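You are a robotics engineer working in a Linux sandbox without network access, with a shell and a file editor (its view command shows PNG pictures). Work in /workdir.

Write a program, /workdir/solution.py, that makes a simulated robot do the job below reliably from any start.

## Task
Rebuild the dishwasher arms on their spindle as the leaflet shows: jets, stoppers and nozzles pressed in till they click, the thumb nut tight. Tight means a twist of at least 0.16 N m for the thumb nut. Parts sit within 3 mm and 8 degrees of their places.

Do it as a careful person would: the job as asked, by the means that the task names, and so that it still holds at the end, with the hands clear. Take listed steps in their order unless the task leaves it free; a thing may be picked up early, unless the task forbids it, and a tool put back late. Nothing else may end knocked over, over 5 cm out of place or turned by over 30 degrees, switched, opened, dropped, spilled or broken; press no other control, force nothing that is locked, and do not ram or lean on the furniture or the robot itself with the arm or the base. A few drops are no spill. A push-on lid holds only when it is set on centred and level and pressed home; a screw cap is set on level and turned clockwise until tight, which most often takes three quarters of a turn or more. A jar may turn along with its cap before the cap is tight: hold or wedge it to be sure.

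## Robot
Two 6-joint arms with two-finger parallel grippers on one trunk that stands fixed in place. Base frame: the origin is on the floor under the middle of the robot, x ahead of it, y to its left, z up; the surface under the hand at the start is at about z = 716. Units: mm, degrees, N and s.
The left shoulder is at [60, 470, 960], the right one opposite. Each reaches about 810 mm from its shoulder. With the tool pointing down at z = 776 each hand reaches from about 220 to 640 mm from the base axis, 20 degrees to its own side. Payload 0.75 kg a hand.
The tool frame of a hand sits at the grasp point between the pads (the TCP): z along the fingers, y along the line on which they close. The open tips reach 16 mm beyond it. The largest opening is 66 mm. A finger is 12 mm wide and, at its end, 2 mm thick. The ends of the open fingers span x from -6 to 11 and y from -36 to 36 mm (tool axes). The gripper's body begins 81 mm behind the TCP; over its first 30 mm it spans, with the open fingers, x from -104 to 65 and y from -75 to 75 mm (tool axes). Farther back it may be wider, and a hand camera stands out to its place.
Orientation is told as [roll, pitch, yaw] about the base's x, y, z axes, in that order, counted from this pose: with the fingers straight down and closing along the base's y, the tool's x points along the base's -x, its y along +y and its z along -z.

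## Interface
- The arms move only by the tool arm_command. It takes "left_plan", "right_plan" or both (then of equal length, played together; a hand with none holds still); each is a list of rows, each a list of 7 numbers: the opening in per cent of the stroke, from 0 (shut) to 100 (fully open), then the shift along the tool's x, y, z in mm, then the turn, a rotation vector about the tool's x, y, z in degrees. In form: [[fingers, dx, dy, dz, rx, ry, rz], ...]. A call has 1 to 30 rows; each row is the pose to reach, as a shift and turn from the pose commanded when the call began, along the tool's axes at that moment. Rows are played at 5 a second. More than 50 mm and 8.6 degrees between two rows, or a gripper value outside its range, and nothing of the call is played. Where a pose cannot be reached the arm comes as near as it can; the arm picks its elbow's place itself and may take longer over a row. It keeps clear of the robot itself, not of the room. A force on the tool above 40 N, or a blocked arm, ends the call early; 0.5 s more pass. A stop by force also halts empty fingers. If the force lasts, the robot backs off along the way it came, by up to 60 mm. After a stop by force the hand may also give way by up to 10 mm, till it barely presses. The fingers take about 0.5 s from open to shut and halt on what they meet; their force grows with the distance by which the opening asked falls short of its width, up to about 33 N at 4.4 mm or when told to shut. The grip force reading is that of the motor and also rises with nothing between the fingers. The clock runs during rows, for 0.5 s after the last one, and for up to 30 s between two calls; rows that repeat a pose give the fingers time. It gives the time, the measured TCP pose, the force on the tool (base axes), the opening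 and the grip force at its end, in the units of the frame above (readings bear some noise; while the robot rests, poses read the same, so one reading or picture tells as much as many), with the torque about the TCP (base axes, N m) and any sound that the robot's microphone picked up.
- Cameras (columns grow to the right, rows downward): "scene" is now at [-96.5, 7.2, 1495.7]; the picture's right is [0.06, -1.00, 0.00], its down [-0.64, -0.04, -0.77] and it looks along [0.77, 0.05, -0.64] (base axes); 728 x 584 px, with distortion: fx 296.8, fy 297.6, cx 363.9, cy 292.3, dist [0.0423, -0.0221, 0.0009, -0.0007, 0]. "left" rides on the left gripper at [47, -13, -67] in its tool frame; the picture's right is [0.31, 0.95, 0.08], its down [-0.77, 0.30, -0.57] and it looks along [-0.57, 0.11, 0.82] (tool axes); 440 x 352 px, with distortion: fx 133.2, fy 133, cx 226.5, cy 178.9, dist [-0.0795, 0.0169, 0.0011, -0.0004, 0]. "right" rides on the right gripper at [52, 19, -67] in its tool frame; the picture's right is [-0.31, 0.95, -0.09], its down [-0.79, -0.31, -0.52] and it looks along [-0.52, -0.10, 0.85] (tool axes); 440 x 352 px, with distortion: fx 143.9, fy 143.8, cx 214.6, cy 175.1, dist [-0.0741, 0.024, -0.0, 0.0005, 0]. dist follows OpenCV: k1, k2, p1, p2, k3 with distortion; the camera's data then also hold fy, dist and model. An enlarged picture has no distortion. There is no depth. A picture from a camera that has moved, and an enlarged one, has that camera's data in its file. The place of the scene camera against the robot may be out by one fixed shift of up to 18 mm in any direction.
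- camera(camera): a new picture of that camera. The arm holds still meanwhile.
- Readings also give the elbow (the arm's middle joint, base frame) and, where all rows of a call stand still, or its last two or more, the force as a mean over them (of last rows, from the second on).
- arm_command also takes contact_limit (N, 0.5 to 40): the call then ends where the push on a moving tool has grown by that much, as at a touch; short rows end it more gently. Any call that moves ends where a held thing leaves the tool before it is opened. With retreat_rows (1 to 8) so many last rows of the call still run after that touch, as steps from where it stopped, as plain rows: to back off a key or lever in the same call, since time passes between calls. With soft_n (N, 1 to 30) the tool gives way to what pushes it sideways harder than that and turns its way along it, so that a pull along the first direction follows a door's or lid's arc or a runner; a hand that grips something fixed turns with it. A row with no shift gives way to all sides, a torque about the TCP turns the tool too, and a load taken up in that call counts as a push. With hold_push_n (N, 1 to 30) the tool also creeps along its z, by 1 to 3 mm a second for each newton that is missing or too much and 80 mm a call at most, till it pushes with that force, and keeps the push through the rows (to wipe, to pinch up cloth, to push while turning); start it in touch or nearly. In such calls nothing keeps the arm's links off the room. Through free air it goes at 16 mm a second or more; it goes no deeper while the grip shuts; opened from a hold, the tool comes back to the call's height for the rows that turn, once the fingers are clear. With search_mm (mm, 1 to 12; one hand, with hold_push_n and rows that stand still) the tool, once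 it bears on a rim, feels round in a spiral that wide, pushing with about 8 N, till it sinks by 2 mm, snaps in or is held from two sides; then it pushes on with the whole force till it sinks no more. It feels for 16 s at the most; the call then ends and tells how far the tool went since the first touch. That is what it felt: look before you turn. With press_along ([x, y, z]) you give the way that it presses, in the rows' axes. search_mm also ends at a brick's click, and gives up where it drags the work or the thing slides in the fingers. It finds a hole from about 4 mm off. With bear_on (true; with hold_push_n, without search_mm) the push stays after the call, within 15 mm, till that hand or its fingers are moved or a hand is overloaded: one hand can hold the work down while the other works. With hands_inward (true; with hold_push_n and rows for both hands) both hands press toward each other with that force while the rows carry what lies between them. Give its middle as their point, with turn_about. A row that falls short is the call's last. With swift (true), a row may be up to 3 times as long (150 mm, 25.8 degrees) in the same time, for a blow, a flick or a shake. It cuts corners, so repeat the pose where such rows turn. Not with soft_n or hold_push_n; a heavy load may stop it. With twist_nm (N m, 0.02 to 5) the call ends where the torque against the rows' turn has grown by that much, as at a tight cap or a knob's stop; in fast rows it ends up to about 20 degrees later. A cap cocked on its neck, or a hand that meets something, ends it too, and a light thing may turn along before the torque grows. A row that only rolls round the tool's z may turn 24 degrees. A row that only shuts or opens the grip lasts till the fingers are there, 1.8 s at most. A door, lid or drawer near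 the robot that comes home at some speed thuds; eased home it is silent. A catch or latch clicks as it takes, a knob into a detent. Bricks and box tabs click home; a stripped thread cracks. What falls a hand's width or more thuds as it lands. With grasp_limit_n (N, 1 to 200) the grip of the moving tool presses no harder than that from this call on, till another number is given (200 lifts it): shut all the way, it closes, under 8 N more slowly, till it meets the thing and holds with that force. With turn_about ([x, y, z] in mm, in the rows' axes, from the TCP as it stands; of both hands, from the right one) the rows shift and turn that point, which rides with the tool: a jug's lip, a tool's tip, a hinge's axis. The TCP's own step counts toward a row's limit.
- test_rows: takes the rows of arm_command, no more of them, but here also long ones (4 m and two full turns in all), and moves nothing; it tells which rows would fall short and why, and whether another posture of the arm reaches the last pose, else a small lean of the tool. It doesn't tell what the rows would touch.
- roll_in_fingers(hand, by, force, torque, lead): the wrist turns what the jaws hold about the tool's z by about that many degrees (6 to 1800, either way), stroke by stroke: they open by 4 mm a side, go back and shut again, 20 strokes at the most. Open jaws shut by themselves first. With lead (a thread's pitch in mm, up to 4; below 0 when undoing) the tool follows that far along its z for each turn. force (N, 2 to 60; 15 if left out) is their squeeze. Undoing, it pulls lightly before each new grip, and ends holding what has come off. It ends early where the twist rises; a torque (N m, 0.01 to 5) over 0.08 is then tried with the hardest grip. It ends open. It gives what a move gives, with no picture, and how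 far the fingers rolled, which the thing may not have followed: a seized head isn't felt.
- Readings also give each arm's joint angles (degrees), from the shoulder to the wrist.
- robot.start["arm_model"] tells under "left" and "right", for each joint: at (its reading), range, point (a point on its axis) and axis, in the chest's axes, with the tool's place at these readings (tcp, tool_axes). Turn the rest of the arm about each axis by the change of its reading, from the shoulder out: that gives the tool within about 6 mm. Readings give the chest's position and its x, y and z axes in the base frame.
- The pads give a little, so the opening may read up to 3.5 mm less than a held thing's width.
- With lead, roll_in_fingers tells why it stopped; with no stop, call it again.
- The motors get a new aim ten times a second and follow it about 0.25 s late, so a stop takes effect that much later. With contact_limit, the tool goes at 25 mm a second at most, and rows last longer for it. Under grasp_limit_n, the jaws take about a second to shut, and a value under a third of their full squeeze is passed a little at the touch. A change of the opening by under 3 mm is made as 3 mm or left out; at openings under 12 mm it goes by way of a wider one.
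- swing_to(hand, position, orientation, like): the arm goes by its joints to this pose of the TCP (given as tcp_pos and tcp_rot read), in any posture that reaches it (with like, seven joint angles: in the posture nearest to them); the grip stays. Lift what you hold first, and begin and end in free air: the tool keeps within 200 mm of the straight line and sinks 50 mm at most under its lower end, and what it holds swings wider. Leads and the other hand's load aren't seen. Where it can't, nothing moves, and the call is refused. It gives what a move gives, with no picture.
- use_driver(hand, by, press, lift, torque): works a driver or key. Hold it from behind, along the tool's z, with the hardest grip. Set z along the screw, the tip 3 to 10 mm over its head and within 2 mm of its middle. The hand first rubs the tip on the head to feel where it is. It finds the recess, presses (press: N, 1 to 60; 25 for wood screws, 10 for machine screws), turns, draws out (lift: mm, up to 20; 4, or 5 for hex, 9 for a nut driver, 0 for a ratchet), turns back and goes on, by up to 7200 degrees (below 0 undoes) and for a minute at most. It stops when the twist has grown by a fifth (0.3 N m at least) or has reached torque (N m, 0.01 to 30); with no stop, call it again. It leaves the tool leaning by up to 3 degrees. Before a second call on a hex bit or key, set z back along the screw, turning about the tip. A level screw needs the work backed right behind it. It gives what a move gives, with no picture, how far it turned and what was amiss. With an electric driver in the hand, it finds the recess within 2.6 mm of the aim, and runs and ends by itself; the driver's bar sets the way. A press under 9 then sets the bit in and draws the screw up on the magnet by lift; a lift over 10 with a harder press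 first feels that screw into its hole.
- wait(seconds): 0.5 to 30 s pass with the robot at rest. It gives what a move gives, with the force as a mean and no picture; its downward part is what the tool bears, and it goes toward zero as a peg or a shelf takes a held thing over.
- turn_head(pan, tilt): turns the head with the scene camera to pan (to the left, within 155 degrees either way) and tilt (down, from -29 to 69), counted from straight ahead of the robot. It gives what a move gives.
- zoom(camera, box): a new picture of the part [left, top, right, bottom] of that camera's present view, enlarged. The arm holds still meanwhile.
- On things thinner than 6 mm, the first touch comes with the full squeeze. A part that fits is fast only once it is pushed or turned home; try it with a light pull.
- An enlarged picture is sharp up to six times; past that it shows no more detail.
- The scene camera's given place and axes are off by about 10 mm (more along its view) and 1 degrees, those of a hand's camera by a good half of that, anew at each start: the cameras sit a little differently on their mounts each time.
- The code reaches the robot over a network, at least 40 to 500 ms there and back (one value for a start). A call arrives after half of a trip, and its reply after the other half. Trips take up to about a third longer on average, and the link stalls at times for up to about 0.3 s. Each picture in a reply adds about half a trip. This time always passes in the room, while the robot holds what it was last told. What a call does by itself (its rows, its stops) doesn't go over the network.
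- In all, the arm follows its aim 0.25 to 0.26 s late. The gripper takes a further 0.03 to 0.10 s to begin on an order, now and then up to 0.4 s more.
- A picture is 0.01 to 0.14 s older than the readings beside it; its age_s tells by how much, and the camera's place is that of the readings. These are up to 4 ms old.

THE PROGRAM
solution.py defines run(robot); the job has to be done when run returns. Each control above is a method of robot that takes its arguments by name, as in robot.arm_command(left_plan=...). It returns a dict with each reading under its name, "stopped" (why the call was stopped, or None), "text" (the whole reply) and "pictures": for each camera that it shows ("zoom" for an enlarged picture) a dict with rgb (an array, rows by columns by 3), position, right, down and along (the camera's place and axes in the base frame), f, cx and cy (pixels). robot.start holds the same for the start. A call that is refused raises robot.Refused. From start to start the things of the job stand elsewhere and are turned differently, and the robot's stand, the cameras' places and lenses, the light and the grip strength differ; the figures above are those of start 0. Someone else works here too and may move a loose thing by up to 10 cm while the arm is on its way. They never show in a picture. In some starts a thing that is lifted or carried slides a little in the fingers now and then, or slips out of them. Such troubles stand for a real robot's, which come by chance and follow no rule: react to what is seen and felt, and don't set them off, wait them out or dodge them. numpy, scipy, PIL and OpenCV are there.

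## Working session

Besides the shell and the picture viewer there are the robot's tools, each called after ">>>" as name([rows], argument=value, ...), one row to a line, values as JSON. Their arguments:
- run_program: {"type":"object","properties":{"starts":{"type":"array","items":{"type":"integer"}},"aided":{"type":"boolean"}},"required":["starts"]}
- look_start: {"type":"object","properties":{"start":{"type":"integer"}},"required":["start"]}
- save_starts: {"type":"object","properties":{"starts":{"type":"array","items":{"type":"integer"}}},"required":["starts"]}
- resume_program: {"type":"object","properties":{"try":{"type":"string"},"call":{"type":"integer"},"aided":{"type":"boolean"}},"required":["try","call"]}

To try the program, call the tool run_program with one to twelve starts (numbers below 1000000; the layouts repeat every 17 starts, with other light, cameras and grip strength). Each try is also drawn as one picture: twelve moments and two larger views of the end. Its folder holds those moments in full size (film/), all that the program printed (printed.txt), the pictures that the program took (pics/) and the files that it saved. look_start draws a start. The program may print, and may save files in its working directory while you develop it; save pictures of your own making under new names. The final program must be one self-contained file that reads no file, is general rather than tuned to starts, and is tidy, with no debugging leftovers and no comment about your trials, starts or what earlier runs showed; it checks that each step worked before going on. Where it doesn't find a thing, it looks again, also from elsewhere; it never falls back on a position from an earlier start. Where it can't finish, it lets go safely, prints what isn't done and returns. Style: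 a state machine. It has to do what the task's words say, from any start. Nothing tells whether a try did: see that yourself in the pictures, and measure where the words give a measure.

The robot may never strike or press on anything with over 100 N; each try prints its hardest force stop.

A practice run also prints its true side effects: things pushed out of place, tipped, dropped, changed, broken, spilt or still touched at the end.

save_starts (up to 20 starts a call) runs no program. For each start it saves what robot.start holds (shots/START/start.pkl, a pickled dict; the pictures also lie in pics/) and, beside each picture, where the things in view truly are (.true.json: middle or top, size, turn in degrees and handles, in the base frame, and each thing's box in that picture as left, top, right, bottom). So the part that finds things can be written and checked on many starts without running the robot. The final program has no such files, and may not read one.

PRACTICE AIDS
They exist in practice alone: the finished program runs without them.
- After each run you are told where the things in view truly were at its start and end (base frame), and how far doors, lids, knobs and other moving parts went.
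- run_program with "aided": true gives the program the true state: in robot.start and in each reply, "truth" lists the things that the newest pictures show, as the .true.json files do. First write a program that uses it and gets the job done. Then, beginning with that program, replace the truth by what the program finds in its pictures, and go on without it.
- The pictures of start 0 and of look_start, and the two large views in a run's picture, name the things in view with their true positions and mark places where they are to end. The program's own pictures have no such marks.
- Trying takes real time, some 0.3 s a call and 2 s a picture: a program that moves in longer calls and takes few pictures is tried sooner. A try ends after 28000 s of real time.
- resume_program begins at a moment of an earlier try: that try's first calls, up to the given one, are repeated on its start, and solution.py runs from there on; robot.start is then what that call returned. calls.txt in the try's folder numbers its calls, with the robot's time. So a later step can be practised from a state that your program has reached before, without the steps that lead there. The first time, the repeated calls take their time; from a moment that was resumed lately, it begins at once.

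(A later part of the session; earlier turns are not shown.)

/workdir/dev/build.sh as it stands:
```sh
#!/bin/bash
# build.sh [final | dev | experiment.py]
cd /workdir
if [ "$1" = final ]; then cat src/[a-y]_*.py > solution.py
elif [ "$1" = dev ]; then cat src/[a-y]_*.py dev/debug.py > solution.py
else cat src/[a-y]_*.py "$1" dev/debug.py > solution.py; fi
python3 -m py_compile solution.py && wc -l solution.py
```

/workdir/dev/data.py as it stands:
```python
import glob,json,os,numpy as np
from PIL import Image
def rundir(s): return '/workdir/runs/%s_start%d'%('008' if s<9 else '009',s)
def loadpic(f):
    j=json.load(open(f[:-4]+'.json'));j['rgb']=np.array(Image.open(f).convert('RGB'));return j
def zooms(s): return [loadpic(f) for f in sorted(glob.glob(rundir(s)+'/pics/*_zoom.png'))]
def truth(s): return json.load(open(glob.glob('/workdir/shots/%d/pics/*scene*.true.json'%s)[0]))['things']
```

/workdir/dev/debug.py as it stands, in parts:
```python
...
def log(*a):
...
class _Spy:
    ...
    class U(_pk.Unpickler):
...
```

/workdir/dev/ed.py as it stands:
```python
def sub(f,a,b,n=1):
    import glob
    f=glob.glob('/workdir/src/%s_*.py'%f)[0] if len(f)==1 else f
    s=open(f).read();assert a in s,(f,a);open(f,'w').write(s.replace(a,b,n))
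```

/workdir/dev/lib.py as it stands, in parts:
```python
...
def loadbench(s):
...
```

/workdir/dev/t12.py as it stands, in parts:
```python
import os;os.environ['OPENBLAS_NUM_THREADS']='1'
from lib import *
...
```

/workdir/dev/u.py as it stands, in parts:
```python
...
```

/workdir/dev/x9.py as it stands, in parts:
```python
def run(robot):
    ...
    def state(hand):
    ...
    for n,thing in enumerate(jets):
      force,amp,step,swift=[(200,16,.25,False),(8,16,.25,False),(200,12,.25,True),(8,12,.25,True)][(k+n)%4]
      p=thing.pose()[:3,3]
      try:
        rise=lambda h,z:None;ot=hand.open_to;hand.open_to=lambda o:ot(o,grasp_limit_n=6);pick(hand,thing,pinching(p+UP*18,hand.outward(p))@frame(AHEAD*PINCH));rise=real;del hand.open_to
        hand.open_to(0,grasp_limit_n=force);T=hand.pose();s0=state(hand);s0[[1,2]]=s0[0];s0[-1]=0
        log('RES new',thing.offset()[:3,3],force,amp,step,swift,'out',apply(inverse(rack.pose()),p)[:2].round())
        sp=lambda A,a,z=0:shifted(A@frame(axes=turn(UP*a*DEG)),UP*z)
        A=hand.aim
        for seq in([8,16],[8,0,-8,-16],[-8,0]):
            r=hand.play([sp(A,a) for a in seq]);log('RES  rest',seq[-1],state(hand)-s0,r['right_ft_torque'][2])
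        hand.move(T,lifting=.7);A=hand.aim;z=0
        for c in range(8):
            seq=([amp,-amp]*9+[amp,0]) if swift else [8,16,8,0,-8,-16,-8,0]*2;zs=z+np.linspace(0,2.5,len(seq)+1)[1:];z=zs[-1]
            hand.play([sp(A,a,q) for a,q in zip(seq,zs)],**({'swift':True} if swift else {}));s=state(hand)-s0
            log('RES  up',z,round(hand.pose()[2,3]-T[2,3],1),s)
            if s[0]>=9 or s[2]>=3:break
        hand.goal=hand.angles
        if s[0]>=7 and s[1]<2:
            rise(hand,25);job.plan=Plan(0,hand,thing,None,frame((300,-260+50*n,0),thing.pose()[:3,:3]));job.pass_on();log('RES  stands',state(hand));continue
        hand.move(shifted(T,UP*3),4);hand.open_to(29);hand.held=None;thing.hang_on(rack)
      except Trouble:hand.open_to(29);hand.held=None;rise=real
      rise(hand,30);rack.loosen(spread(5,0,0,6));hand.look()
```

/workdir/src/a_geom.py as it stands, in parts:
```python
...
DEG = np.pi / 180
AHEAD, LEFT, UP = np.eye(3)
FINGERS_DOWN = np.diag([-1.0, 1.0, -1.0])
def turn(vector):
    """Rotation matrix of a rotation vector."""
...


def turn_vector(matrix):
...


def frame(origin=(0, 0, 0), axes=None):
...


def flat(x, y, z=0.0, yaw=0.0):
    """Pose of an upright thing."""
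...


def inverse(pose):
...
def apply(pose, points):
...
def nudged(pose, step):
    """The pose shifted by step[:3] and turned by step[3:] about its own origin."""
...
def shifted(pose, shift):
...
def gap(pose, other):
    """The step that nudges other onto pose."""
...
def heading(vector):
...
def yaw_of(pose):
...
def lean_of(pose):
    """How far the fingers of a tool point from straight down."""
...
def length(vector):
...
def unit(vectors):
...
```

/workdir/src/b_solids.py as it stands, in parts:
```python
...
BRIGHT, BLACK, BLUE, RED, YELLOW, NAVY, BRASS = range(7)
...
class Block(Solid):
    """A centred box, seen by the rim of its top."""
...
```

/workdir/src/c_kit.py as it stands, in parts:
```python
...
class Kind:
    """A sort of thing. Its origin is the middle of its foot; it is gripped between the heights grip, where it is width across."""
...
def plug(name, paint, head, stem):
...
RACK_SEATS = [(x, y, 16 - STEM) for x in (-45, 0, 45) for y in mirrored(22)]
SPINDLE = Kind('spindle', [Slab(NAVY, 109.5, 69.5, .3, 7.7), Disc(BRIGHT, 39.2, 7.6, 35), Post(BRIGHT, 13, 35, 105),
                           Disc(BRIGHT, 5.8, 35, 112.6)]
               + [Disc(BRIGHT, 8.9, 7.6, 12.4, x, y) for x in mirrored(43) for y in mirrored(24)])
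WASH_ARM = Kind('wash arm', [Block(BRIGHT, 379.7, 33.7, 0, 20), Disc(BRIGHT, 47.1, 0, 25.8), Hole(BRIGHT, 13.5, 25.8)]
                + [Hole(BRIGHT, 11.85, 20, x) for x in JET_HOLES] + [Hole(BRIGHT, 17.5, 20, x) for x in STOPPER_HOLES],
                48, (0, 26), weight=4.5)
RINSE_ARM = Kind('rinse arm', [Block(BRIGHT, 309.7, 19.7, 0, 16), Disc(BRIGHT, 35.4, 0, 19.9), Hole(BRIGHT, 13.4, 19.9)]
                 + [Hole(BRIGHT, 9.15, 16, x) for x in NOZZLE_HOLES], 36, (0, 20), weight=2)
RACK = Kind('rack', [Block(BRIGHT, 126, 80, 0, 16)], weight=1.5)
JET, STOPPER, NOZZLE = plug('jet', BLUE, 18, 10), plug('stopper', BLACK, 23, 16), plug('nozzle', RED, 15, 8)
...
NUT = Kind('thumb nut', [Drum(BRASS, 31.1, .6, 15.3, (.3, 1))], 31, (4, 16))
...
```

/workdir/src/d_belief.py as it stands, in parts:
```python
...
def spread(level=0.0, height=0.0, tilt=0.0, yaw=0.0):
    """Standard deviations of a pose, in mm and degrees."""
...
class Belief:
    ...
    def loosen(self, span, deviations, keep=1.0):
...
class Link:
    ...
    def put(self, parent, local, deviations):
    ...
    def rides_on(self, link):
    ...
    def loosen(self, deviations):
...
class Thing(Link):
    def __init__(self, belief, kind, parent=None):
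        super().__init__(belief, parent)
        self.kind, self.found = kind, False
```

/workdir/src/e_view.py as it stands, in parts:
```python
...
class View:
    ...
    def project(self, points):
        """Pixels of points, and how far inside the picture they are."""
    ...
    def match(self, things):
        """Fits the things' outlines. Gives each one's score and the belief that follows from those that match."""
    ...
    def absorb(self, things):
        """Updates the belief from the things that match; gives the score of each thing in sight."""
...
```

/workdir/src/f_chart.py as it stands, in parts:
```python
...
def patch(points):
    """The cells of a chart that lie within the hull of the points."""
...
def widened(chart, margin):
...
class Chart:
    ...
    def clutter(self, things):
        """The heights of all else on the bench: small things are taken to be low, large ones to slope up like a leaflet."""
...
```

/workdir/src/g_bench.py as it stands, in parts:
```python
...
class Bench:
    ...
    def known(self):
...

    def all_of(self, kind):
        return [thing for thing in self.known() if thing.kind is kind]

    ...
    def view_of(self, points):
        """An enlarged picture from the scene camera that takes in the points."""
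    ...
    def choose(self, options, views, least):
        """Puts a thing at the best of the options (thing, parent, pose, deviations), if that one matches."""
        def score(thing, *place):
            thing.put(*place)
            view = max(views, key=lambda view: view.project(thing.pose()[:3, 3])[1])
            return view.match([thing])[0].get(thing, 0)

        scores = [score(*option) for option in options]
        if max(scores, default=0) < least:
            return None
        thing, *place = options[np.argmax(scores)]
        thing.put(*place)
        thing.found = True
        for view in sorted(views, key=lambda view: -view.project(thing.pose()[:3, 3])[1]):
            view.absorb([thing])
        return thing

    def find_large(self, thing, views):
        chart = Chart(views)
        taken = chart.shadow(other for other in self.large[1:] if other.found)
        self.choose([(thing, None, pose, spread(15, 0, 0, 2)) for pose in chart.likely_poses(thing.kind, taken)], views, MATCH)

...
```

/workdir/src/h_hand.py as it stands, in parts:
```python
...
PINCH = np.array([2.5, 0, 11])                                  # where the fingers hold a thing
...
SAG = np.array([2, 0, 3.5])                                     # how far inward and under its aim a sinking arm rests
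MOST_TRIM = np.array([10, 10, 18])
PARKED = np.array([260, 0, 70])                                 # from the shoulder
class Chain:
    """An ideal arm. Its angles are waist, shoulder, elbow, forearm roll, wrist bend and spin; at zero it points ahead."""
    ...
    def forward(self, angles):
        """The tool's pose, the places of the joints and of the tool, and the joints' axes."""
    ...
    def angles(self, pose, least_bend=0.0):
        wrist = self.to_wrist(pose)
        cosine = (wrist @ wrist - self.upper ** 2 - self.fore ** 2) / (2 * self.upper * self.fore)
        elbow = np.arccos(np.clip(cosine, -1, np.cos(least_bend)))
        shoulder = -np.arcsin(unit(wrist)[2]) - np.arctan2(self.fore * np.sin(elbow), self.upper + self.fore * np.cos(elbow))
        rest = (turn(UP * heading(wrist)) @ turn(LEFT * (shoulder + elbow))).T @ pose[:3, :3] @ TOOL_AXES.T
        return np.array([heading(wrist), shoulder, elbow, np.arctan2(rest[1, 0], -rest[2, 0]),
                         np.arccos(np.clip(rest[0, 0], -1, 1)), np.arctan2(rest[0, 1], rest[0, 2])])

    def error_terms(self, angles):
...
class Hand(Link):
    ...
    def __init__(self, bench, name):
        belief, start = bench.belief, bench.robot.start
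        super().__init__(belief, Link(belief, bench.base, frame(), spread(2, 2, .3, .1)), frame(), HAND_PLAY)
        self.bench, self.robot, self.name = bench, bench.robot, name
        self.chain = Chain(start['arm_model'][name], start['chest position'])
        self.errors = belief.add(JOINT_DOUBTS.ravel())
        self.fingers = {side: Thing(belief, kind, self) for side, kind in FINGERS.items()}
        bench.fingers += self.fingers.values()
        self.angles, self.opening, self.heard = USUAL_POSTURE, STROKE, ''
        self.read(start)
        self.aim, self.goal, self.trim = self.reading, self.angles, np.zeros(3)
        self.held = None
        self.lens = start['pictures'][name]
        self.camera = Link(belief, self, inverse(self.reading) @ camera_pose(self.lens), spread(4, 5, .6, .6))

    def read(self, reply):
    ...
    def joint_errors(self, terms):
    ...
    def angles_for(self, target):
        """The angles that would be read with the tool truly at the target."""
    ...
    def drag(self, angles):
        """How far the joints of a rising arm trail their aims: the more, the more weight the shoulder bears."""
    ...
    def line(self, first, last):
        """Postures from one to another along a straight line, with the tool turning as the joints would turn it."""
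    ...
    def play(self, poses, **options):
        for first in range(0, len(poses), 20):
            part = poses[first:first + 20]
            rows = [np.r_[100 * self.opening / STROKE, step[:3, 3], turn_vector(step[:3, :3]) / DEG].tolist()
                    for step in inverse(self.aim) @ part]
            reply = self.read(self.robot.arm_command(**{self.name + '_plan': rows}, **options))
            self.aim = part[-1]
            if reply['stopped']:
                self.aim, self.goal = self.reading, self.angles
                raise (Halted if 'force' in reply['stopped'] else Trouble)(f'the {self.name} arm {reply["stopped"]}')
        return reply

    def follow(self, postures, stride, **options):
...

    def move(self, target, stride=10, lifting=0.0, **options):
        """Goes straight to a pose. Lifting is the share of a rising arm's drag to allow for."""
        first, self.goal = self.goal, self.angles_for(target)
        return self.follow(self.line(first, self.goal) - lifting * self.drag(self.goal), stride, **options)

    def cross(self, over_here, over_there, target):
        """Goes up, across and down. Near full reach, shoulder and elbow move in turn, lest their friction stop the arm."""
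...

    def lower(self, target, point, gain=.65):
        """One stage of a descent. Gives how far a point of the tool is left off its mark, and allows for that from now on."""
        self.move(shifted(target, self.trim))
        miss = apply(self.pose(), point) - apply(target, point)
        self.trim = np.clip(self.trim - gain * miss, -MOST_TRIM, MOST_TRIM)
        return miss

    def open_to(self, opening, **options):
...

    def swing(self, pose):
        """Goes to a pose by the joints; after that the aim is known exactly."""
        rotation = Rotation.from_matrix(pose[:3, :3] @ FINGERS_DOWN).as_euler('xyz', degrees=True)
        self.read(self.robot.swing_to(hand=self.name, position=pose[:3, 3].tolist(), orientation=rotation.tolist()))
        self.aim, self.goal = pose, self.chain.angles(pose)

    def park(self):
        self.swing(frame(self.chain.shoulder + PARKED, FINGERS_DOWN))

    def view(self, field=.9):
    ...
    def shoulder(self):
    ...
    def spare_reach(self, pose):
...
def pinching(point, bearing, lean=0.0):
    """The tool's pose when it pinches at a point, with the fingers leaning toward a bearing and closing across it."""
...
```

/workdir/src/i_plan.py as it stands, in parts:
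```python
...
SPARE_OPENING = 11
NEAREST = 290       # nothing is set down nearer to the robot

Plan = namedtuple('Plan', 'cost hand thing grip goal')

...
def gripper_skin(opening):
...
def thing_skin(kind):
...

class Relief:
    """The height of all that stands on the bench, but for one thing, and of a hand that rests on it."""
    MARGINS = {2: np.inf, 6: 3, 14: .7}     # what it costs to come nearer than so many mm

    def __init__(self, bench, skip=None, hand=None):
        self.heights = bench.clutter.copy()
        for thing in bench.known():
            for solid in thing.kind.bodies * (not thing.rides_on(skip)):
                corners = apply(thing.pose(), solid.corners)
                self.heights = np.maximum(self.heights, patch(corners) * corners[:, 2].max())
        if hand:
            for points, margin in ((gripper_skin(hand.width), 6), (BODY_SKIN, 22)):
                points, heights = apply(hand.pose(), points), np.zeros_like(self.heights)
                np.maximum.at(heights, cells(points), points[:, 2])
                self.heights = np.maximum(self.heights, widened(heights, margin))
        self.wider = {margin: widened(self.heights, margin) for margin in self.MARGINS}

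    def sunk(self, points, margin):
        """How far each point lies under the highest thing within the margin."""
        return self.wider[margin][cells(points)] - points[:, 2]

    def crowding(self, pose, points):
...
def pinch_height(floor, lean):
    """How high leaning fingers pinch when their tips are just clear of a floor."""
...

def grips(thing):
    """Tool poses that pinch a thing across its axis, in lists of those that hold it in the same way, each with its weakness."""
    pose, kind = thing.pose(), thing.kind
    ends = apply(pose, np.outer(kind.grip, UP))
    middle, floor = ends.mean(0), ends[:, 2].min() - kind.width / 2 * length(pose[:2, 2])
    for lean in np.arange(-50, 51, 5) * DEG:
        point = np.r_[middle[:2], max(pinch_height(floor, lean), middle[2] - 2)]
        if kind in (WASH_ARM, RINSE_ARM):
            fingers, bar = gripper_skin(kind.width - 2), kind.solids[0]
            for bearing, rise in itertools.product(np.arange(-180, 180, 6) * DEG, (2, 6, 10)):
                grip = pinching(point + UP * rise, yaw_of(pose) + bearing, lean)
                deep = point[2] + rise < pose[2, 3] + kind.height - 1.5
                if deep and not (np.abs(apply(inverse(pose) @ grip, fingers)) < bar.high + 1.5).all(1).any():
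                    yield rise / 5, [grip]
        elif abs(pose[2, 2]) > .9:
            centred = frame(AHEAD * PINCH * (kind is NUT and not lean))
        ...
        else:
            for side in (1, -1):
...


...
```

```bash
cd /workdir && dev/sm 025
```

```text
025_start15
[41] new [-0.3 0.0 28.4] 8 12 0.2 True out [-0 -22.]
[42] rest 16 [0 0 0 0 -10 -7.7 6 ] 0.0
[43] rest -16 [0 0 0 0 15 14.6 6 ] -0.0
[44] rest 0 [0 0 0 0 0 0.6 6 ] -0.0
[46] up 2.5 0.1 [1 2 1 1 -1 -1.0 6 ]
[47] up 5 0.6 [2 2 1 1 -1 -1.5 6 ]
[48] up 7.5 3.2 [4 5 3 1 -1 -1.6 6 ]
[67] new [-0.4 0.1 27.8 ] 200 16 0.2 False out [46 -23.]
[68] rest 16 [0 1 0 0 -15 -13.8 6 ] 0.0
[69] rest -16 [0 1 0 0 15 14.7 6 ] -0.1
[70] rest 0 [0 1 0 0 0 0.8 6 ] 0.0
[72] up 2.5 0.8 [1 1 0 1 0 0.9 6 ]
[73] up 5 2.3 [3 2 1 1 1 1.0 6 ]
[74] up 7.5 3.9 [4 4 2 1 0 0.8 6 ]
[75] up 10 6.8 [7 7 4 1 1 0.8 6 ]
[94] new [-1.4 -0.1 26.8] 8 16 0.2 False out [-1 21.]
[95] rest 16 [0 1 0 0 -15 -15.5 6 ] 0.0
[96] rest -16 [0 1 0 0 16 14.5 6 ] -0.1
[97] rest 0 [0 1 0 0 1 -0.2 6 ] -0.0
[99] up 2.5 0.5 [1 1 0 1 2 1.5 6 ]
[100] up 5 0.6 [1 1 0 0 1 0.9 6 ]
[101] up 7.5 2.9 [3 3 2 1 1 0.3 6 ]
[102] up 10 5.7 [6 6 5 1 1 0 6.]
[121] new [-1.0 -0.1 28.2 ] 200 12 0.2 True out [45 22.]
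[122] rest 16 [0 1 0 0 -15 -13.7 6 ] 0.0
[123] rest -16 [0 1 0 0 15 12.4 6 ] -0.1
[124] rest 0 [0 1 0 0 1 1.3 6 ] 0.1
[126] up 2.5 0 [1 1 0 1 -1 -0.5 6 ]
[127] up 5 2.3 [3 3 1 1 0 -0.1 6 ]
[128] up 7.5 4.2 [5 4 1 1 0 0.5 6 ]
[129] up 10 7.6 [8 8 5 1 -1 -0.0 6 ]
025_start16
[41] new [-0.7 -0.0 27.1 ] 8 12 0.2 True out [0 -23.]
[42] rest 16 [0 0 0 0 -13 -13.1 6 ] 0.1
[43] rest -16 [0 0 0 0 13 13.4 6 ] -0.1
[44] rest 0 [0 0 0 0 1 2 6.] -0.0
[46] up 2.5 -0.2 [0 0 0 0 -1 0.8 6 ]
[47] up 5 0.8 [2 1 1 0 -1 0.4 6 ]
[48] up 7.5 3.6 [4 4 4 0 -1 -0.4 6 ]
[67] new [-0.6 -0.1 26.1] 200 16 0.2 False out [-2 24.]
[68] rest 16 [0 1 0 0 -15 -13.8 6 ] 0.0
[69] rest -16 [0 1 0 0 15 12.4 6 ] -0.1
[70] rest 0 [0 1 0 0 1 0.2 6 ] 0.0
[72] up 2.5 -0.3 [0 1 0 1 -1 -0.4 6 ]
[73] up 5 1.1 [2 2 1 1 -1 -2.1 6 ]
[74] up 7.5 3.6 [4 4 3 1 -1 -1.2 6 ]
[93] new [-1.3 -0.0 27.2] 8 16 0.2 False out [44 22.]
[94] rest 16 [0 1 0 0 -15 -13.4 6 ] 0.2
[95] rest -16 [0 1 0 0 14 13.5 6 ] -0.1
[96] rest 0 [0 1 0 0 -1 0 6.] 0.0
[98] up 2.5 0.6 [1 1 0 0 -1 -0.5 6 ]
[99] up 5 2.4 [3 2 1 1 -1 -0.6 6 ]
[100] up 7.5 5.6 [6 5 1 2 -2 -2.0 6 ]
[101] up 10 7.6 [8 7 1 3 -3 -2.3 6 ]
[102] up 12.5 9.5 [10 9 2 5 -3 -2.0 6 ]
```

```bash
cd /workdir/dev && cat jd2.py | head -30; cat > t13.py <<'E'
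from lib import *
for run in sys.argv[1:]:
    st,rec=pickle.load(open('/workdir/runs/%s/rec.pkl'%run,'rb'));aim={};rows=[]
    C={h:Chain(st['arm_model'][h],st['chest position']) for h in('left','right')}
    P=lambda p,r:frame(p,Rotation.from_euler('xyz',r,degrees=True).as_matrix()@FINGERS_DOWN)
    for i,(n,k,r) in enumerate(rec):
        if isinstance(r,str):continue
        if n=='swing_to':aim[k['hand']]=P(k['position'],k['orientation'])
        if n=='arm_command':
            h='left' if 'left_plan' in k else 'right';w=np.array(k[h+'_plan'][-1]);aim[h]=aim[h]@frame(w[1:4],turn(w[4:]*DEG));T=P(r[h+'_tcp_pos'],r[h+'_tcp_rot'])
            q=C[h].angles(T);_,pl,ax=C[h].forward(q);F=np.array(r[h+'_wrist_force']);tau=np.cross(ax,pl[-1]-pl[:-1])@F/1000+ax@r[h+'_ft_torque']
            rows.append((i+1,r.get('heard'),(q-C[h].angles(aim[h]))/DEG,tau,F))
            if r['stopped']:aim[h]=T
    for j,x in enumerate(rows):
        if x[1]=='snap':
            for y in rows[j-8:j+1]:print(*y)
            break
    D=np.array([x[2] for x in rows]);U=np.array([x[3] for x in rows])
    print([np.polyfit(U[:,j],D[:,j],1).round(2).tolist()+[np.corrcoef(U[:,j],D[:,j])[0,1].round(2).item()] for j in range(6)])
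E
python3 t13.py 024_start5 024_start7; grep "rest" ../runs/025_start1[56]/log.txt | awk '{printf "%s:%s ",$4,$NF}'; python3 - <<'E'
import pickle
st,rec=pickle.load(open('/workdir/runs/025_start16/rec.pkl','rb'))
print([(i+1,rec[i][2]['right_ft_torque'][2]) for i in range(66,102) if rec[i][0]=='arm_command'])
E
```

```text
from jd import *
d,a,b=sys.argv[1],int(sys.argv[2]),int(sys.argv[3])
st,rec=pickle.load(open('/workdir/runs/%s/rec.pkl'%d,'rb'))
for x in jdata(d):
    if a<=x['i']<=b:
        c=Chain(st['arm_model'][x['h']],st['chest position'])
        _,pl,ax=c.forward(x['q']*DEG);t=np.cross(ax,pl[4]-pl[:-1])[:3]/1000@x['F']
        print(x['i'],x['q'][[1,2,4]].round(1),'dc',x['dc'][[1,2,4]].round(1),'e',x['e'][[1,2,4]].round(1),'t',t[1:].round(1),'%.0f'%length(x['F']))
174 None [ 0.02 -0.35 -1.38  0.16  0.43 -0.2 ] [ 0.21 -2.76 -2.52  0.12 -0.39  0.02] [3.4 2.1 5.9]
175 None [-0.01 -0.35 -1.33  0.15  0.37 -0.22] [-0.05 -2.92 -2.77  0.01 -0.48  0.02] [4.2 1.8 6.1]
176 None [-0.06 -0.25 -1.37  0.16  0.21 -0.26] [-0.08 -3.28 -3.34  0.05 -0.74  0.04] [5.4 2.3 6.4]
177 None [-0.06 -0.3  -1.5   0.02  0.38 -0.18] [ 0.04 -3.17 -2.97  0.06 -0.54  0.02] [4.4 2.1 6.5]
178 None [-0.09 -0.36 -1.6   0.01  0.54 -0.2 ] [-0.03 -3.33 -2.87  0.   -0.44  0.01] [3.9 1.7 7. ]
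179 None [-0.15 -0.54 -1.61  0.04  0.42 -0.27] [ 0.03 -4.65 -4.18  0.05 -0.83  0.03] [5.7 2.7 9.3]
180 None [-0.2  -0.8  -1.8  -0.08  0.56 -0.24] [-0.2  -5.16 -3.89 -0.04 -0.49  0.01] [ 4.2  1.4 11.1]
181 None [-0.18 -1.08 -1.84 -0.2   0.67 -0.14] [-0.96 -6.46 -4.12 -0.29 -0.21  0.01] [ 3.5 -0.8 14.6]
182 snap [-0.26 -1.41 -1.82 -0.31  0.67 -0.03] [-0.95 -8.03 -5.   -0.23 -0.19 -0.02] [ 3.8 -0.7 18.3]
[[-0.28, 0.0, -0.21], [0.35, 1.08, 0.47], [-0.06, -0.59, -0.07], [0.49, -0.08, 0.19], [0.15, 0.28, 0.18], [-2.14, -0.02, -0.21]]
170 None [-0.04 -0.03 -0.29 -0.13  0.49  0.2 ] [ 0.08 -3.17 -2.68  0.12 -0.38  0.01] [3.4 1.6 6.8]
171 None [-0.03  0.07 -0.28 -0.11  0.38  0.19] [ 0.03 -3.41 -2.99  0.01 -0.5  -0.06] [4.1 1.6 7.1]
172 None [ 0.01  0.14 -0.32 -0.11  0.44  0.22] [-0.18 -2.81 -2.5   0.09 -0.39  0.06] [3.7 1.2 5.9]
173 None [ 0.01  0.1  -0.29 -0.08  0.35  0.19] [ 0.15 -3.36 -2.76  0.07 -0.4  -0.06] [3.4 1.6 7.1]
174 None [-0.   -0.07 -0.39 -0.06  0.52  0.17] [-0.26 -4.28 -2.87  0.03 -0.15  0.04] [2.6 0.5 9.7]
175 None [ 0.04 -0.45 -0.39 -0.14  0.5   0.25] [-0.43 -5.38 -3.79  0.03 -0.34  0.05] [ 3.8  0.6 11.9]
176 None [-0.   -0.67 -0.52 -0.22  0.54  0.26] [-0.19 -7.53 -5.89  0.08 -0.94  0.03] [ 6.6  2.3 15.7]
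177 None [-0.12 -0.93 -0.73 -0.17  0.6   0.19] [-0.29 -8.58 -6.18  0.05 -0.78  0.02] [ 5.9  1.7 18.4]
178 snap [-0.18 -1.11 -0.85 -0.25  0.59  0.18] [-0.71 -9.32 -7.02  0.03 -1.1  -0.01] [ 7.6  1.3 19.5]
[[0.1, 0.06, 0.5], [0.21, 0.92, 0.7], [0.11, 0.14, 0.82], [-0.04, -0.1, -0.05], [-0.02, 0.27, -0.12], [0.86, 0.07, 0.15]]
16:0.03 -16:-0.05 0:-0.01 16:0.0 -16:-0.1 0:0.03 16:0.0 -16:-0.14 0:-0.06 16:0.02 -16:-0.18 0:0.11 16:0.14 -16:-0.14 0:-0.03 16:0.01 -16:-0.12 0:0.06 16:0.22 -16:-0.16 0:0.01 [(67, -0.05), (68, 0.01), (69, -0.12), (70, 0.06), (71, -0.06), (72, 0.0), (73, -0.06), (74, -0.02), (75, -0.08), (76, 0.0), (77, -0.05), (79, 0.01), (80, 0.05), (82, 0.1), (84, 0.08), (86, -0.06), (88, -0.06), (90, 0.05), (91, -0.02), (93, -0.05), (94, 0.22), (95, -0.16), (96, 0.01), (97, -0.04), (98, -0.01), (99, -0.04), (100, -0.02), (101, -0.05), (102, -0.02)]
```

```bash
cd /workdir && python3 - <<'E'
s=open('dev/x9.py').read()
a=s.index("        A=hand.aim\n");b=s.index("        hand.move(shifted(T,UP*3),4)")
s=s[:a]+'''        hand.open_to(0,grasp_limit_n=200);hand.move(shifted(T,-UP*(8,14,20)[n%3]),4);A=hand.aim;a0=0
        for a in(8,16,32,48,32,16,0,-16,0):
            r=hand.play([sp(A,x) for x in np.linspace(a0,a,3)[1:]]);a0=a;log('RES  tw',a,(state(hand)-s0)[[0,4,5]],'%d'%(100*r['right_ft_torque'][2]),hand.force.round(),round(turn_vector((inverse(A)@hand.reading)[:3,:3])[2]/DEG,1))
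'''+s[b:]
open('dev/x10.py','w').write(s)
E
dev/build.sh dev/x10.py
```

```text
1468 solution.py
```

>>> run_program(starts=[16], aided=true)

```text
start 16: the program ran to its end; ended at 121 s after 106 calls; force stops 1, the hardest at 40 N; side effects: none; picture: runs/026_start16/film.png
truly, at the start (base frame, mm): thrust washer middle [630.0, 163.0, 729.0], turned -107.0 degrees; wash arm middle [556.0, -108.0, 739.0], turned -87.0 degrees; spacer bush middle [522.0, 267.0, 734.0], turned -75.0 degrees; rinse arm middle [607.0, -57.0, 736.0], turned -89.0 degrees; wash jet middle [360.0, 196.0, 743.0], turned 104.0 degrees; wash jet middle [390.0, -333.0, 743.0], turned 129.0 degrees; wash jet middle [364.0, -390.0, 743.0], turned 3.0 degrees; wash jet middle [343.0, 156.0, 743.0], turned -109.0 degrees; wash jet middle [443.0, 162.0, 743.0], turned 9.0 degrees; wash jet middle [406.0, -374.0, 743.0], turned 95.0 degrees; clean-out stopper middle [432.0, -317.0, 743.0], turned -134.0 degrees; clean-out stopper middle [448.0, -358.0, 743.0], turned -44.0 degrees; rinse nozzle middle [348.0, -349.0, 743.0], turned 106.0 degrees; rinse nozzle middle [402.0, 179.0, 743.0], turned -152.0 degrees; rinse nozzle middle [385.0, 138.0, 743.0], turned -132.0 degrees; rinse nozzle middle [426.0, 121.0, 743.0], turned -32.0 degrees
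truly, at the end (base frame, mm): thrust washer middle [630.0, 163.0, 729.0], turned -107.0 degrees; wash arm middle [556.0, -108.0, 739.0], turned -87.0 degrees; spacer bush middle [522.0, 267.0, 734.0], turned -75.0 degrees; rinse arm middle [607.0, -57.0, 736.0], turned -89.0 degrees; wash jet middle [360.0, 196.0, 743.0], turned 104.0 degrees; wash jet middle [391.0, -320.0, 743.0], turned 117.0 degrees; wash jet middle [356.0, -372.0, 743.0], turned -3.0 degrees; wash jet middle [343.0, 156.0, 743.0], turned -109.0 degrees; wash jet middle [443.0, 162.0, 743.0], turned 9.0 degrees; wash jet middle [400.0, -363.0, 743.0], turned 86.0 degrees; clean-out stopper middle [435.0, -311.0, 743.0], turned -145.0 degrees; clean-out stopper middle [444.0, -354.0, 743.0], turned -57.0 degrees; rinse nozzle middle [347.0, -330.0, 743.0], turned 89.0 degrees; rinse nozzle middle [402.0, 179.0, 743.0], turned -152.0 degrees; rinse nozzle middle [385.0, 138.0, 743.0], turned -132.0 degrees; rinse nozzle middle [426.0, 121.0, 743.0], turned -32.0 degrees
```

```bash
cd /workdir && dev/sm 026
```

```text
026_start16
[41] new [-0.8 -0.1 27.6] 200 16 0.2 False out [0 -22.]
[44] tw 8 [0 -4 -0.4] 16 [-4 -2 22.] 6.8
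[45] tw 16 [0 -8 -1.6] 26 [-3 -1 20.] 14.6
[46] tw 32 [0 -18 -8.1] 20 [-8 -5 17.] 30.2
[47] tw 48 [0 -31 -8.5] -1 [-7 -5 18.] 47.2
[48] tw 32 [0 -19 -8.1] -11 [-4 -1 18.] 32.8
[49] tw 16 [0 -9 -7.7] -31 [-5 -2 18.] 17.7
[50] tw 0 [0 -3 -6.6] -47 [-2 -2 20.] 2.2
[51] tw -16 [0 11 -4.7] -28 [1 -0 19.] -13.9
[52] tw 0 [0 -1 -6.7] 19 [-0 -1 21.] -0.9
[71] new [-2.0 0.0 27.9] 8 16 0.2 False out [-2 23.]
[74] tw 8 [0 -4 0.2] 35 [-10 -4 29.] 6.2
[75] tw 16 [0 -11 -5.0] 31 [-9 -1 29.] 13.9
[76] tw 32 [0 -26 -12.8] 53 [-4 -1 26.] 29.3
[77] tw 48 [0 -43 -24.2] 50 [-1 -1 28.] 45.3
[78] tw 32 [0 -36 -24.5] -18 [-6 -1 26.] 33.6
[79] tw 16 [0 -22 -23.9] -30 [-10 -2 29.] 17.4
[80] tw 0 [0 -7 -10.1] -37 [-8 -1 25.] 2.1
[81] tw -16 [0 9 -5.0] -26 [-2 -0 25.] -14.9
[82] tw 0 [0 1 -5.5] 41 [-4 -1 29.] -2.2
[101] new [-0.5 -0.1 27.7] 200 12 0.2 True out [45 21.]
[103] TROUBLE the right arm stopped in row 6 (right hand): the force on the tool passed its limit at 40 N 
```

```bash
cd /workdir && cp -r src /tmp/src_old && python3 - <<'E'
import sys;sys.path.insert(0,'dev')
from ed import sub
sub('d','''        self.kind, self.found = kind, False
''','''        self.kind, self.found = kind, False

    def unsettle(self, much=1.0):
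        """Allows for the thing to have moved in the ways that its support leaves open."""
        if not self.parent:
            self.loosen(much * spread(1, 0, 0, .6))
        elif not isinstance(self.parent, Thing):
            self.loosen(much * spread(.3, .3, .8, .8))
        elif self.parent.kind is SPINDLE:
            self.loosen(much * spread(.05, .05, .1, .6))
        else:
            self.loosen(much * spread(.05, .2, .4))
            self.parent.unsettle(much)
''')
sub('g','''    def all_of(self, kind):''','''    def riders(self, thing):
        """The thing and all that is on it."""
        return [thing] + [other for other in self.known() if other is not thing and other.rides_on(thing)]

    def all_of(self, kind):''')
sub('g','''            return view.match([thing])[0].get(thing, 0)
''','''            return np.mean(list(view.match(self.riders(thing))[0].values()) or 0)
''')
sub('g','''            view.absorb([thing])
        return thing
''','''            view.absorb(self.riders(thing))
        return thing
''')
sub('g','''    def find_large(''','''    def thumb_nut(self):
        """Of the brass things, the one that stands on a narrower foot and so casts a dark seam on the bench."""
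        def seam(thing):
            view = self.view_of(apply(thing.pose(), NUT.corners))
            pose = thing.pose()
            toward = heading(self.camera.pose()[:3, 3] - pose[:3, 3])
            outward = np.array([turn(UP * (toward + angle))[:, 0] for angle in np.linspace(-.9, .9, 25)])
            rim = pose[:3, 3] + outward * NUT.width / 2 + UP * 3
            pixels = view.project(rim)[0]
            normals = unit(view.project(rim + np.cross(UP, outward) / 100)[0] - pixels)[:, ::-1] * (-1, 1)
            near, far = (cv2.remap(view.light, (pixels + normals * away)[None].astype(np.float32), None, cv2.INTER_LINEAR)
                         for away in (2.2, 14))
            log('RES seam', pose[:2, 3], int(100 * near[..., 1].mean() / far[..., 1].mean()))
            return near[..., 1].mean() / far[..., 1].mean()

        seams = {thing: seam(thing) for thing in self.all_of(NUT)}
        return min((thing for thing in seams if len(seams) > 1 or seams[thing] < .43), key=seams.get, default=None)

    def find_large(''')
sub('h','''MOST_TRIM =''','''GIVE = np.array([.2, .2, .16, .5, .5, 0]) * DEG / 1000          # of each joint, per N mm
MOST_TRIM =''')
sub('h','''    def move(self, target, stride=10, lifting=0.0, **options):
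        """Goes straight to a pose. Lifting is the share of a rising arm's drag to allow for."""
        first, self.goal = self.goal, self.angles_for(target)
        return self.follow(self.line(first, self.goal) - lifting * self.drag(self.goal), stride, **options)
''','''    def move(self, target, stride=10, lifting=0.0, push=0.0):
        """Goes straight to a pose, allowing for this share of a rising arm's drag and for a downward push of so many N."""
        first, self.goal = self.goal, self.angles_for(target)
        _, places, axes = self.chain.forward(self.goal)
        load = GIVE * np.cross(axes, places[-1] - places[:-1])[:, 2] * push
        return self.follow(self.line(first, self.goal) - lifting * self.drag(self.goal) - load, stride)

    def glide(self, target):
        """A short move that keeps to its height, whichever way the shoulder turns."""
        self.move(target, lifting=1 if self.angles_for(target)[1] < self.angles[1] else .15)

    def roll(self, angles):
        """Turns the tool about its own axis to each of the angles in turn."""
        runs = [np.linspace(a, b, int(abs(b - a) / (20 * DEG)) + 2)[1:] for a, b in zip([0, *angles], angles)]
        return self.play([self.aim @ flat(0, 0, 0, angle) for run in runs for angle in (*run, run[-1])])
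''')
sub('h','''    def lower(self, target, point, gain=.65):''','''    def lower(self, target, point, gain=.65, push=0.0):''')
sub('h','''        self.move(shifted(target, self.trim))''','''        self.move(shifted(target, self.trim), push=push)''')
sub('h','''    def swing(self, pose):
        """Goes to a pose by the joints; after that the aim is known exactly."""
        rotation = Rotation.from_matrix(pose[:3, :3] @ FINGERS_DOWN).as_euler('xyz', degrees=True)
        self.read(self.robot.swing_to(hand=self.name, position=pose[:3, 3].tolist(), orientation=rotation.tolist()))
        self.aim, self.goal = pose, self.chain.angles(pose)

    def park(self):
        self.swing(frame(self.chain.shoulder + PARKED, FINGERS_DOWN))
''','''    def shut(self, hard=True):
        """Closes gently till the fingers meet something, then squeezes."""
        self.open_to(0, grasp_limit_n=6)
        if hard:
            self.open_to(0, grasp_limit_n=200)

    def swing_home(self):
        """Goes to its resting place by the joints; after that the aim is known exactly."""
        self.read(self.robot.swing_to(hand=self.name, position=self.home[:3, 3].tolist(), orientation=[0, 0, 0]))
        self.aim, self.goal = self.home, self.chain.angles(self.home)
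''')
sub('h','''        self.errors = belief''','''        self.side, self.home = np.sign(self.chain.shoulder[1]), frame(self.chain.shoulder + PARKED, FINGERS_DOWN)
        self.errors = belief''')
s=open('src/i_plan.py').read()
s=s.replace("Plan = namedtuple('Plan', 'cost hand thing grip goal')","Plan = namedtuple('Plan', 'cost hand hold goal', defaults=(np.inf, None, None, None))")
a=s.index('class Relief:');b=s.index('    def sunk(')
s=s[:a]+'''class Relief:
    """The height of all that stands on the bench, but for one thing."""
    MARGINS = {2: np.inf, 6: 3, 14: .7}     # what it costs to come nearer than so many mm

    def __init__(self, bench, skip=None):
        self.heights = bench.clutter.copy()
        for thing in bench.known():
            for solid in thing.kind.bodies * (not thing.rides_on(skip)):
                corners = apply(thing.pose(), solid.corners)
                self.heights = np.maximum(self.heights, patch(corners) * corners[:, 2].max())
        self.wider = {margin: widened(self.heights, margin) for margin in self.MARGINS}

'''+s[b:s.index('def grips(')]+'''def grips(kind, pose):
    """Tool poses that pinch a thing across its axis, in lists of those that hold it in the same way, each with its weakness."""
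    ends = apply(pose, np.outer(kind.grip, UP))
    middle, floor = ends.mean(0), ends[:, 2].min() - kind.width / 2 * length(pose[:2, 2])
    for lean in sorted(np.arange(-50, 51, 5) * DEG, key=abs):
        point = np.r_[middle[:2], max(pinch_height(floor, lean), middle[2] - 2)]
        if kind in ARMS:
            fingers, bar = gripper_skin(kind.width - 2), kind.solids[0]
            for bearing, rise in itertools.product(np.arange(-180, 180, 6) * DEG, (2, 6, 10)):
                grip = pinching(point + UP * rise, yaw_of(pose) + bearing, lean)
                deep = point[2] + rise < pose[2, 3] + kind.height - 1.5
                if deep and not (np.abs(apply(inverse(pose) @ grip, fingers)) < bar.high + 1.5).all(1).any():
                    yield rise / 5, [grip]
        elif abs(pose[2, 2]) > .9:
            yield 0, [pinching(point, bearing, lean) for bearing in BEARINGS]
        else:
            for side in (1, -1):
                yield 0, [pinching(point, heading(side * pose[:3, 2]), lean)]


def axial_grip(kind, pose, bearing):
    """The tool's pose when it holds an upright thing on its own axis, to turn it."""
    return pinching(pose[:3, 3] + UP * pinch_height(kind.grip[0], 0), bearing) @ frame(AHEAD * PINCH)


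def axial_grips(kind, pose):
    return [(0, [axial_grip(kind, pose, bearing) for bearing in BEARINGS])] * int(pose[2, 2] > .9)


def strain(hand, pose, points, relief, weight=0.0):
    """How awkward it is for a hand to work at a pose; infinite where it can't."""
    raised = shifted(inverse(hand.parent.pose()) @ pose, UP * 45)
    spare = hand.spare_reach(shifted(pose, UP * 45))
    _, _, elbow, roll, bend, spin = (hand.chain.angles(raised) - hand.joint_errors(hand.terms)) / DEG
    if spare < 21 or elbow > 150 or abs(roll) > 80 or not 15 < bend < 118 or abs(spin) > 160:
        return np.inf
    stretch = (max(70 - spare, 0) / 20) ** 2 * (1 + weight)
    return relief.crowding(pose, points) + (lean_of(pose) / (20 * DEG)) ** 2 + (spin / 60) ** 2 + (roll / 40) ** 2 + stretch


def best_plan(hands, kind, start, choices, goals, relief):
    """The least awkward way for one of the hands to carry a thing to one of the goal poses in one of the grips."""
    best, points = Plan(), gripper_skin(kind.width + SPARE_OPENING)
    for (weakness, alike), hand in itertools.product(choices, hands):
        if (lean_of(alike[0]) / (20 * DEG)) ** 2 < best.cost:
            costs = [weakness + strain(hand, grip, points, relief, kind.weight) for grip in alike]
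            cost, hold = min(costs), inverse(start) @ alike[np.argmin(costs)]
            for goal in goals * int(cost < best.cost):
                total = cost + strain(hand, goal @ hold, points, relief, kind.weight)
                if total < best.cost:
                    best = Plan(total, hand, hold, goal)
    return best


def spun(kind, pose):
    """The poses that look the same as this one."""
    return [frame(pose[:3, 3], turn(UP * angle) @ pose[:3, :3]) for angle in ((0, np.pi) if kind in ARMS else BEARINGS)]


def way_cost(way, relief):
    """How long and how narrow a way over the bench top is for a rack."""
    points, cost = thing_skin(RACK) + UP, 0
    for first, last in zip(way, way[1:]):
        step = gap(last, first)
        narrow = [min(relief.crowding(nudged(first, step * share), points), 50) for share in np.linspace(.1, 1, 10)]
        cost += (length(step[:3]) / 150 + length(step[3:]) / 2) * (1 + np.mean(narrow))
    return cost


def best_way(start, goal, relief):
    """A rack's way from one pose to another: straight, or by the near edge of the bench."""
    ways, step = [[start, goal]], gap(goal, start)
    for share, turned in itertools.product((0, .2, .5, .8, 1), (0, .5, 1)):
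        between = nudged(start, step * np.repeat((share, turned), 3))
        ways.append([start, shifted(between, AHEAD * (NEAREST - between[0, 3])), goal])
    return min(ways, key=lambda way: way_cost(way, relief))


def drawing_grip(hand, kind, pose):
    """The grip for twisting a plug out, with the bulk of the gripper turned away from the other hand."""
    return axial_grip(kind, pose, hand.side * 25 * DEG)


def bearing_on(helper, rack_pose, seat):
    """The helper's pose when its shut fingers bear on the plug at its own end of a rack, in the other row than the seat."""
    end = helper.side * np.sign(rack_pose[1, 0]) * RACK_SEATS[-1][0]
    top = np.array([end, -seat[1], pinch_height(seat[2] + STOPPER.height, HELPER_LEAN)])
    return pinching(apply(rack_pose, top), -helper.side * 80 * DEG, HELPER_LEAN) @ frame(-UP * 5)


def stations(hand, helper, plug, relief):
    """Poses of a rack at which both hands can work on it, the best first."""
    shut, wide = gripper_skin(0), gripper_skin(plug.kind.width + SPARE_OPENING)

    def cost(pose):
        seats = [plug.local[:3, 3] * (1, side, 1) for side in (-1, 1)]
        return (relief.crowding(pose, thing_skin(RACK) + UP)
                + sum(strain(helper, bearing_on(helper, pose, seat), shut, relief) for seat in seats)
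                + sum(strain(hand, drawing_grip(hand, plug.kind, pose @ frame(seat)), wide, relief) for seat in seats))

    end = np.sign(sum(other.local[0, 3] for other in hand.bench.all_of(STOPPER) if other.parent is plug.parent)) or 1
    poses = [flat(x, y, 0, heading(LEFT * end * helper.side)) for x in NEAREST + np.arange(0, 41, 20) for y in range(-240, 161, 20)]
    costs = [cost(pose) for pose in poses]
    log('RES stations', np.sort(costs)[:3])
    return [poses[index] for index in np.argsort(costs) if costs[index] < np.inf]


'''
s=s.replace("NEAREST = 290 ","HELPER_LEAN = 62 * DEG\nBEARINGS = np.arange(-180, 180, 10) * DEG\nNEAREST = 290 ")
open('src/i_plan.py','w').write(s)
sub('c','''
BLADE =''','''ARMS = WASH_ARM, RINSE_ARM

BLADE =''')
sub('c',"RACK = Kind('rack', [Block(BRIGHT, 126, 80, 0, 16)], weight=1.5)","RACK = Kind('rack', [Block(BRIGHT, 126, 80, 0, 16)], 28, (9, 16), weight=1.5)    # gripped between the stoppers' holes")
E
cat > dev/t11.py <<'E'
import os;os.environ['OPENBLAS_NUM_THREADS']='1'
from lib import *
import lib
lib.log=lambda *a:print(*a[1:],end=' ')
for s in range(17):
    b,L,R=loadbench(s);rack=b.all_of(STOPPER)[0].parent;t0=time.time()
    b.wash_arm.put(b.spindle,frame(UP*41),spread());b.small[0].put(b.spindle,frame(UP*35),spread())
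    h,o=(L,R) if rack.pose()[1,3]>-100 else (R,L)
    jet=min((t for t in b.all_of(JET) if t.parent is rack),key=lambda t:t.pose()[1,3]);rel=Relief(b,rack)
    st=stations(h,o,jet,rel)
    if not st:print(s,'none');continue
    p=best_plan([h],JET,jet.pose(),[(w,[g]) for w,al in grips(JET,jet.pose()) for g in al],[st[0]@jet.local],Relief(b,jet))
    w=best_way(rack.pose(),st[0],rel)
    print(s,h.name[0],st[0][:2,3],'helper',(o.angles_for(bearing_on(o,st[0],jet.local[:3,3]))/DEG).astype(int),'plan %.1f lean %.0f'%(p.cost,lean_of(jet.pose()@p.hold)/DEG),'way',len(w),'%.1f'%way_cost(w,rel),'%.0fs'%(time.time()-t0))
E
cd dev; python3 t11.py
```

```text
[inf inf inf] 0 none
[inf inf inf] 1 none
[inf inf inf] 2 none
[inf inf inf] 3 none
[inf inf inf] 4 none
[inf inf inf] 5 none
[inf inf inf] 6 none
[inf inf inf] 7 none
[inf inf inf] 8 none
[inf inf inf] 9 none
[inf inf inf] 10 none
[inf inf inf] 11 none
[inf inf inf] 12 none
[inf inf inf] 13 none
[inf inf inf] 14 none
[inf inf inf] 15 none
[inf inf inf] 16 none
```

```bash
cd /workdir/dev && cat > t14.py <<'E'
from lib import *
b,L,R=loadbench(15);print(b.robot.start['arm_model']['left']['range'],L.chain.upper,L.chain.fore,L.chain.hand,L.shoulder())
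for y in(-160,-100,-40):
  for lean,brg in((45,-80),(55,-70),(62,-80),(62,-110),(62,-40)):
    H=pinching(np.array([300,y,34.]),brg*DEG,lean*DEG);print(y,lean,brg,(L.angles_for(H)/DEG).astype(int),int(L.spare_reach(H)),end=' | ')
  print()
E
python3 t14.py
```

```text
[[-175.0, 175.0], [-104.0, 70.0], [0.0, 0.0], [2.0, 178.0], [-175.0, 175.0], [-105.0, 126.0], [-175.0, 175.0]] 305.87235899963235 300.00803322577883 199.7246855048218 [ 85.09 463.67 241.1 ]
-160 45 -80 [-68 -24  62 -46  11  54] 88 | -160 55 -70 [ -71  -24   70  173   10 -174] 110 | -160 62 -80 [ -67  -23   72 -150   23  158] 116 | -160 62 -110 [-58 -15  54 -87  43 117] 66 | -160 62 -40 [ -81  -18   61   99   36 -124] 84 | 
-100 45 -80 [-65 -32  80 -99  10 110] 142 | -100 55 -70 [ -68  -31   86 -177   19  177] 165 | -100 62 -80 [ -64  -29   87 -153   32  164] 169 | -100 62 -110 [-54 -23  71 -95  46 132] 115 | -100 62 -40 [ -80  -26   80  114   39 -142] 142 | 
-40 45 -80 [ -62  -38   94 -126   15  140] 196 | -40 55 -70 [ -65  -37  100 -172   28  175] 219 | -40 62 -80 [ -60  -33  101 -153   40  168] 221 | -40 62 -110 [-49 -28  85 -98  50 142] 161 | -40 62 -40 [ -79  -32   95  125   43 -156] 200 | 
```

```bash
cd /workdir && python3 - <<'E'
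import sys;sys.path.insert(0,'dev')
from ed import sub
sub('h','''        return np.array([heading(wrist), shoulder, elbow, np.arctan2(rest[1, 0], -rest[2, 0]),
                         np.arccos(np.clip(rest[0, 0], -1, 1)), np.arctan2(rest[0, 1], rest[0, 2])])
''','''        down = np.copysign(1, -rest[2, 0])
        return np.array([heading(wrist), shoulder, elbow, np.arctan2(down * rest[1, 0], -down * rest[2, 0]),
                         down * np.arccos(np.clip(rest[0, 0], -1, 1)), np.arctan2(down * rest[0, 1], down * rest[0, 2])])
''')
sub('h','''    def swing_home(self):
        """Goes to its resting place by the joints; after that the aim is known exactly."""
        self.read(self.robot.swing_to(hand=self.name, position=self.home[:3, 3].tolist(), orientation=[0, 0, 0]))
        self.aim, self.goal = self.home, self.chain.angles(self.home)
''','''    def swing(self, angles):
        """Goes to a posture by the joints; after that the aim is known exactly."""
        pose = self.chain.pose(angles)
        rotation = Rotation.from_matrix(pose[:3, :3] @ FINGERS_DOWN).as_euler('xyz', degrees=True)
        reply = self.read(self.robot.swing_to(hand=self.name, position=pose[:3, 3].tolist(), orientation=rotation.tolist(),
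                                              like=(JOINT_READINGS @ np.r_[angles / DEG, 1]).tolist()))
        self.aim, self.goal = pose, angles
        self.heed(reply)
''')
sub('h','''            if reply['stopped']:
                self.aim, self.goal = self.reading, self.angles
                raise (Halted if 'force' in reply['stopped'] else Trouble)(f'the {self.name} arm {reply["stopped"]}')
        return reply
''','''            self.heed(reply)
        return reply

    def heed(self, reply):
        if reply['stopped']:
            self.aim, self.goal = self.reading, self.angles
            raise (Halted if 'force' in reply['stopped'] else Trouble)(f'the {self.name} arm {reply["stopped"]}')
''')
sub('h','''np.sign(self.chain.shoulder[1]), frame(self.chain.shoulder + PARKED, FINGERS_DOWN)''','''np.sign(self.chain.shoulder[1]), self.chain.angles(frame(self.chain.shoulder + PARKED, FINGERS_DOWN))''')
E
cd dev; cat > t14.py <<'E'
from lib import *
for run in('024_start5','026_start16'):
  st,rec=pickle.load(open('/workdir/runs/%s/rec.pkl'%run,'rb'))
  for h in('left','right'):
    C=Chain(st['arm_model'][h],st['chest position']);A=[];B=[]
    for n,k,r in rec:
        if n=='arm_command':A.append(np.r_[C.angles(frame(r[h+'_tcp_pos'],Rotation.from_euler('xyz',r[h+'_tcp_rot'],degrees=True).as_matrix()@FINGERS_DOWN))/DEG,1]);B.append(r[h+'_joint angles'])
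    if run[2]=='4':print(np.linalg.lstsq(A,B,rcond=None)[0].T.round(1).tolist())
E
python3 t14.py
```

```text
[[-1.0, -0.0, -0.0, 0.0, -0.0, -0.0, 0.0], [-0.0, 1.0, -0.0, -0.0, 0.0, -0.0, 78.8], [0.0, 0.0, 0.0, 0.0, 0.0, 0.0, 0.0], [0.0, -0.0, 1.0, 0.0, -0.0, 0.0, 11.2], [0.0, 0.0, 0.0, -1.0, -0.0, -0.0, 0.0], [-0.0, -0.0, -0.0, -0.0, 1.0, -0.0, -0.0], [-0.0, -0.0, -0.0, 0.0, 0.0, -1.0, -0.1]]
[[1.0, -0.0, -0.0, -0.0, -0.0, -0.0, 0.3], [0.0, 1.0, -0.0, -0.0, -0.0, -0.0, 79.1], [0.0, 0.0, 0.0, 0.0, 0.0, 0.0, 0.0], [-0.0, -0.0, 1.0, 0.0, -0.0, -0.0, 11.2], [0.0, -0.0, -0.0, 1.0, 0.0, 0.0, -0.1], [0.0, 0.0, 0.0, 0.0, 1.0, -0.0, -0.1], [-0.0, 0.0, 0.0, 0.0, 0.0, 1.0, -0.1]]
```

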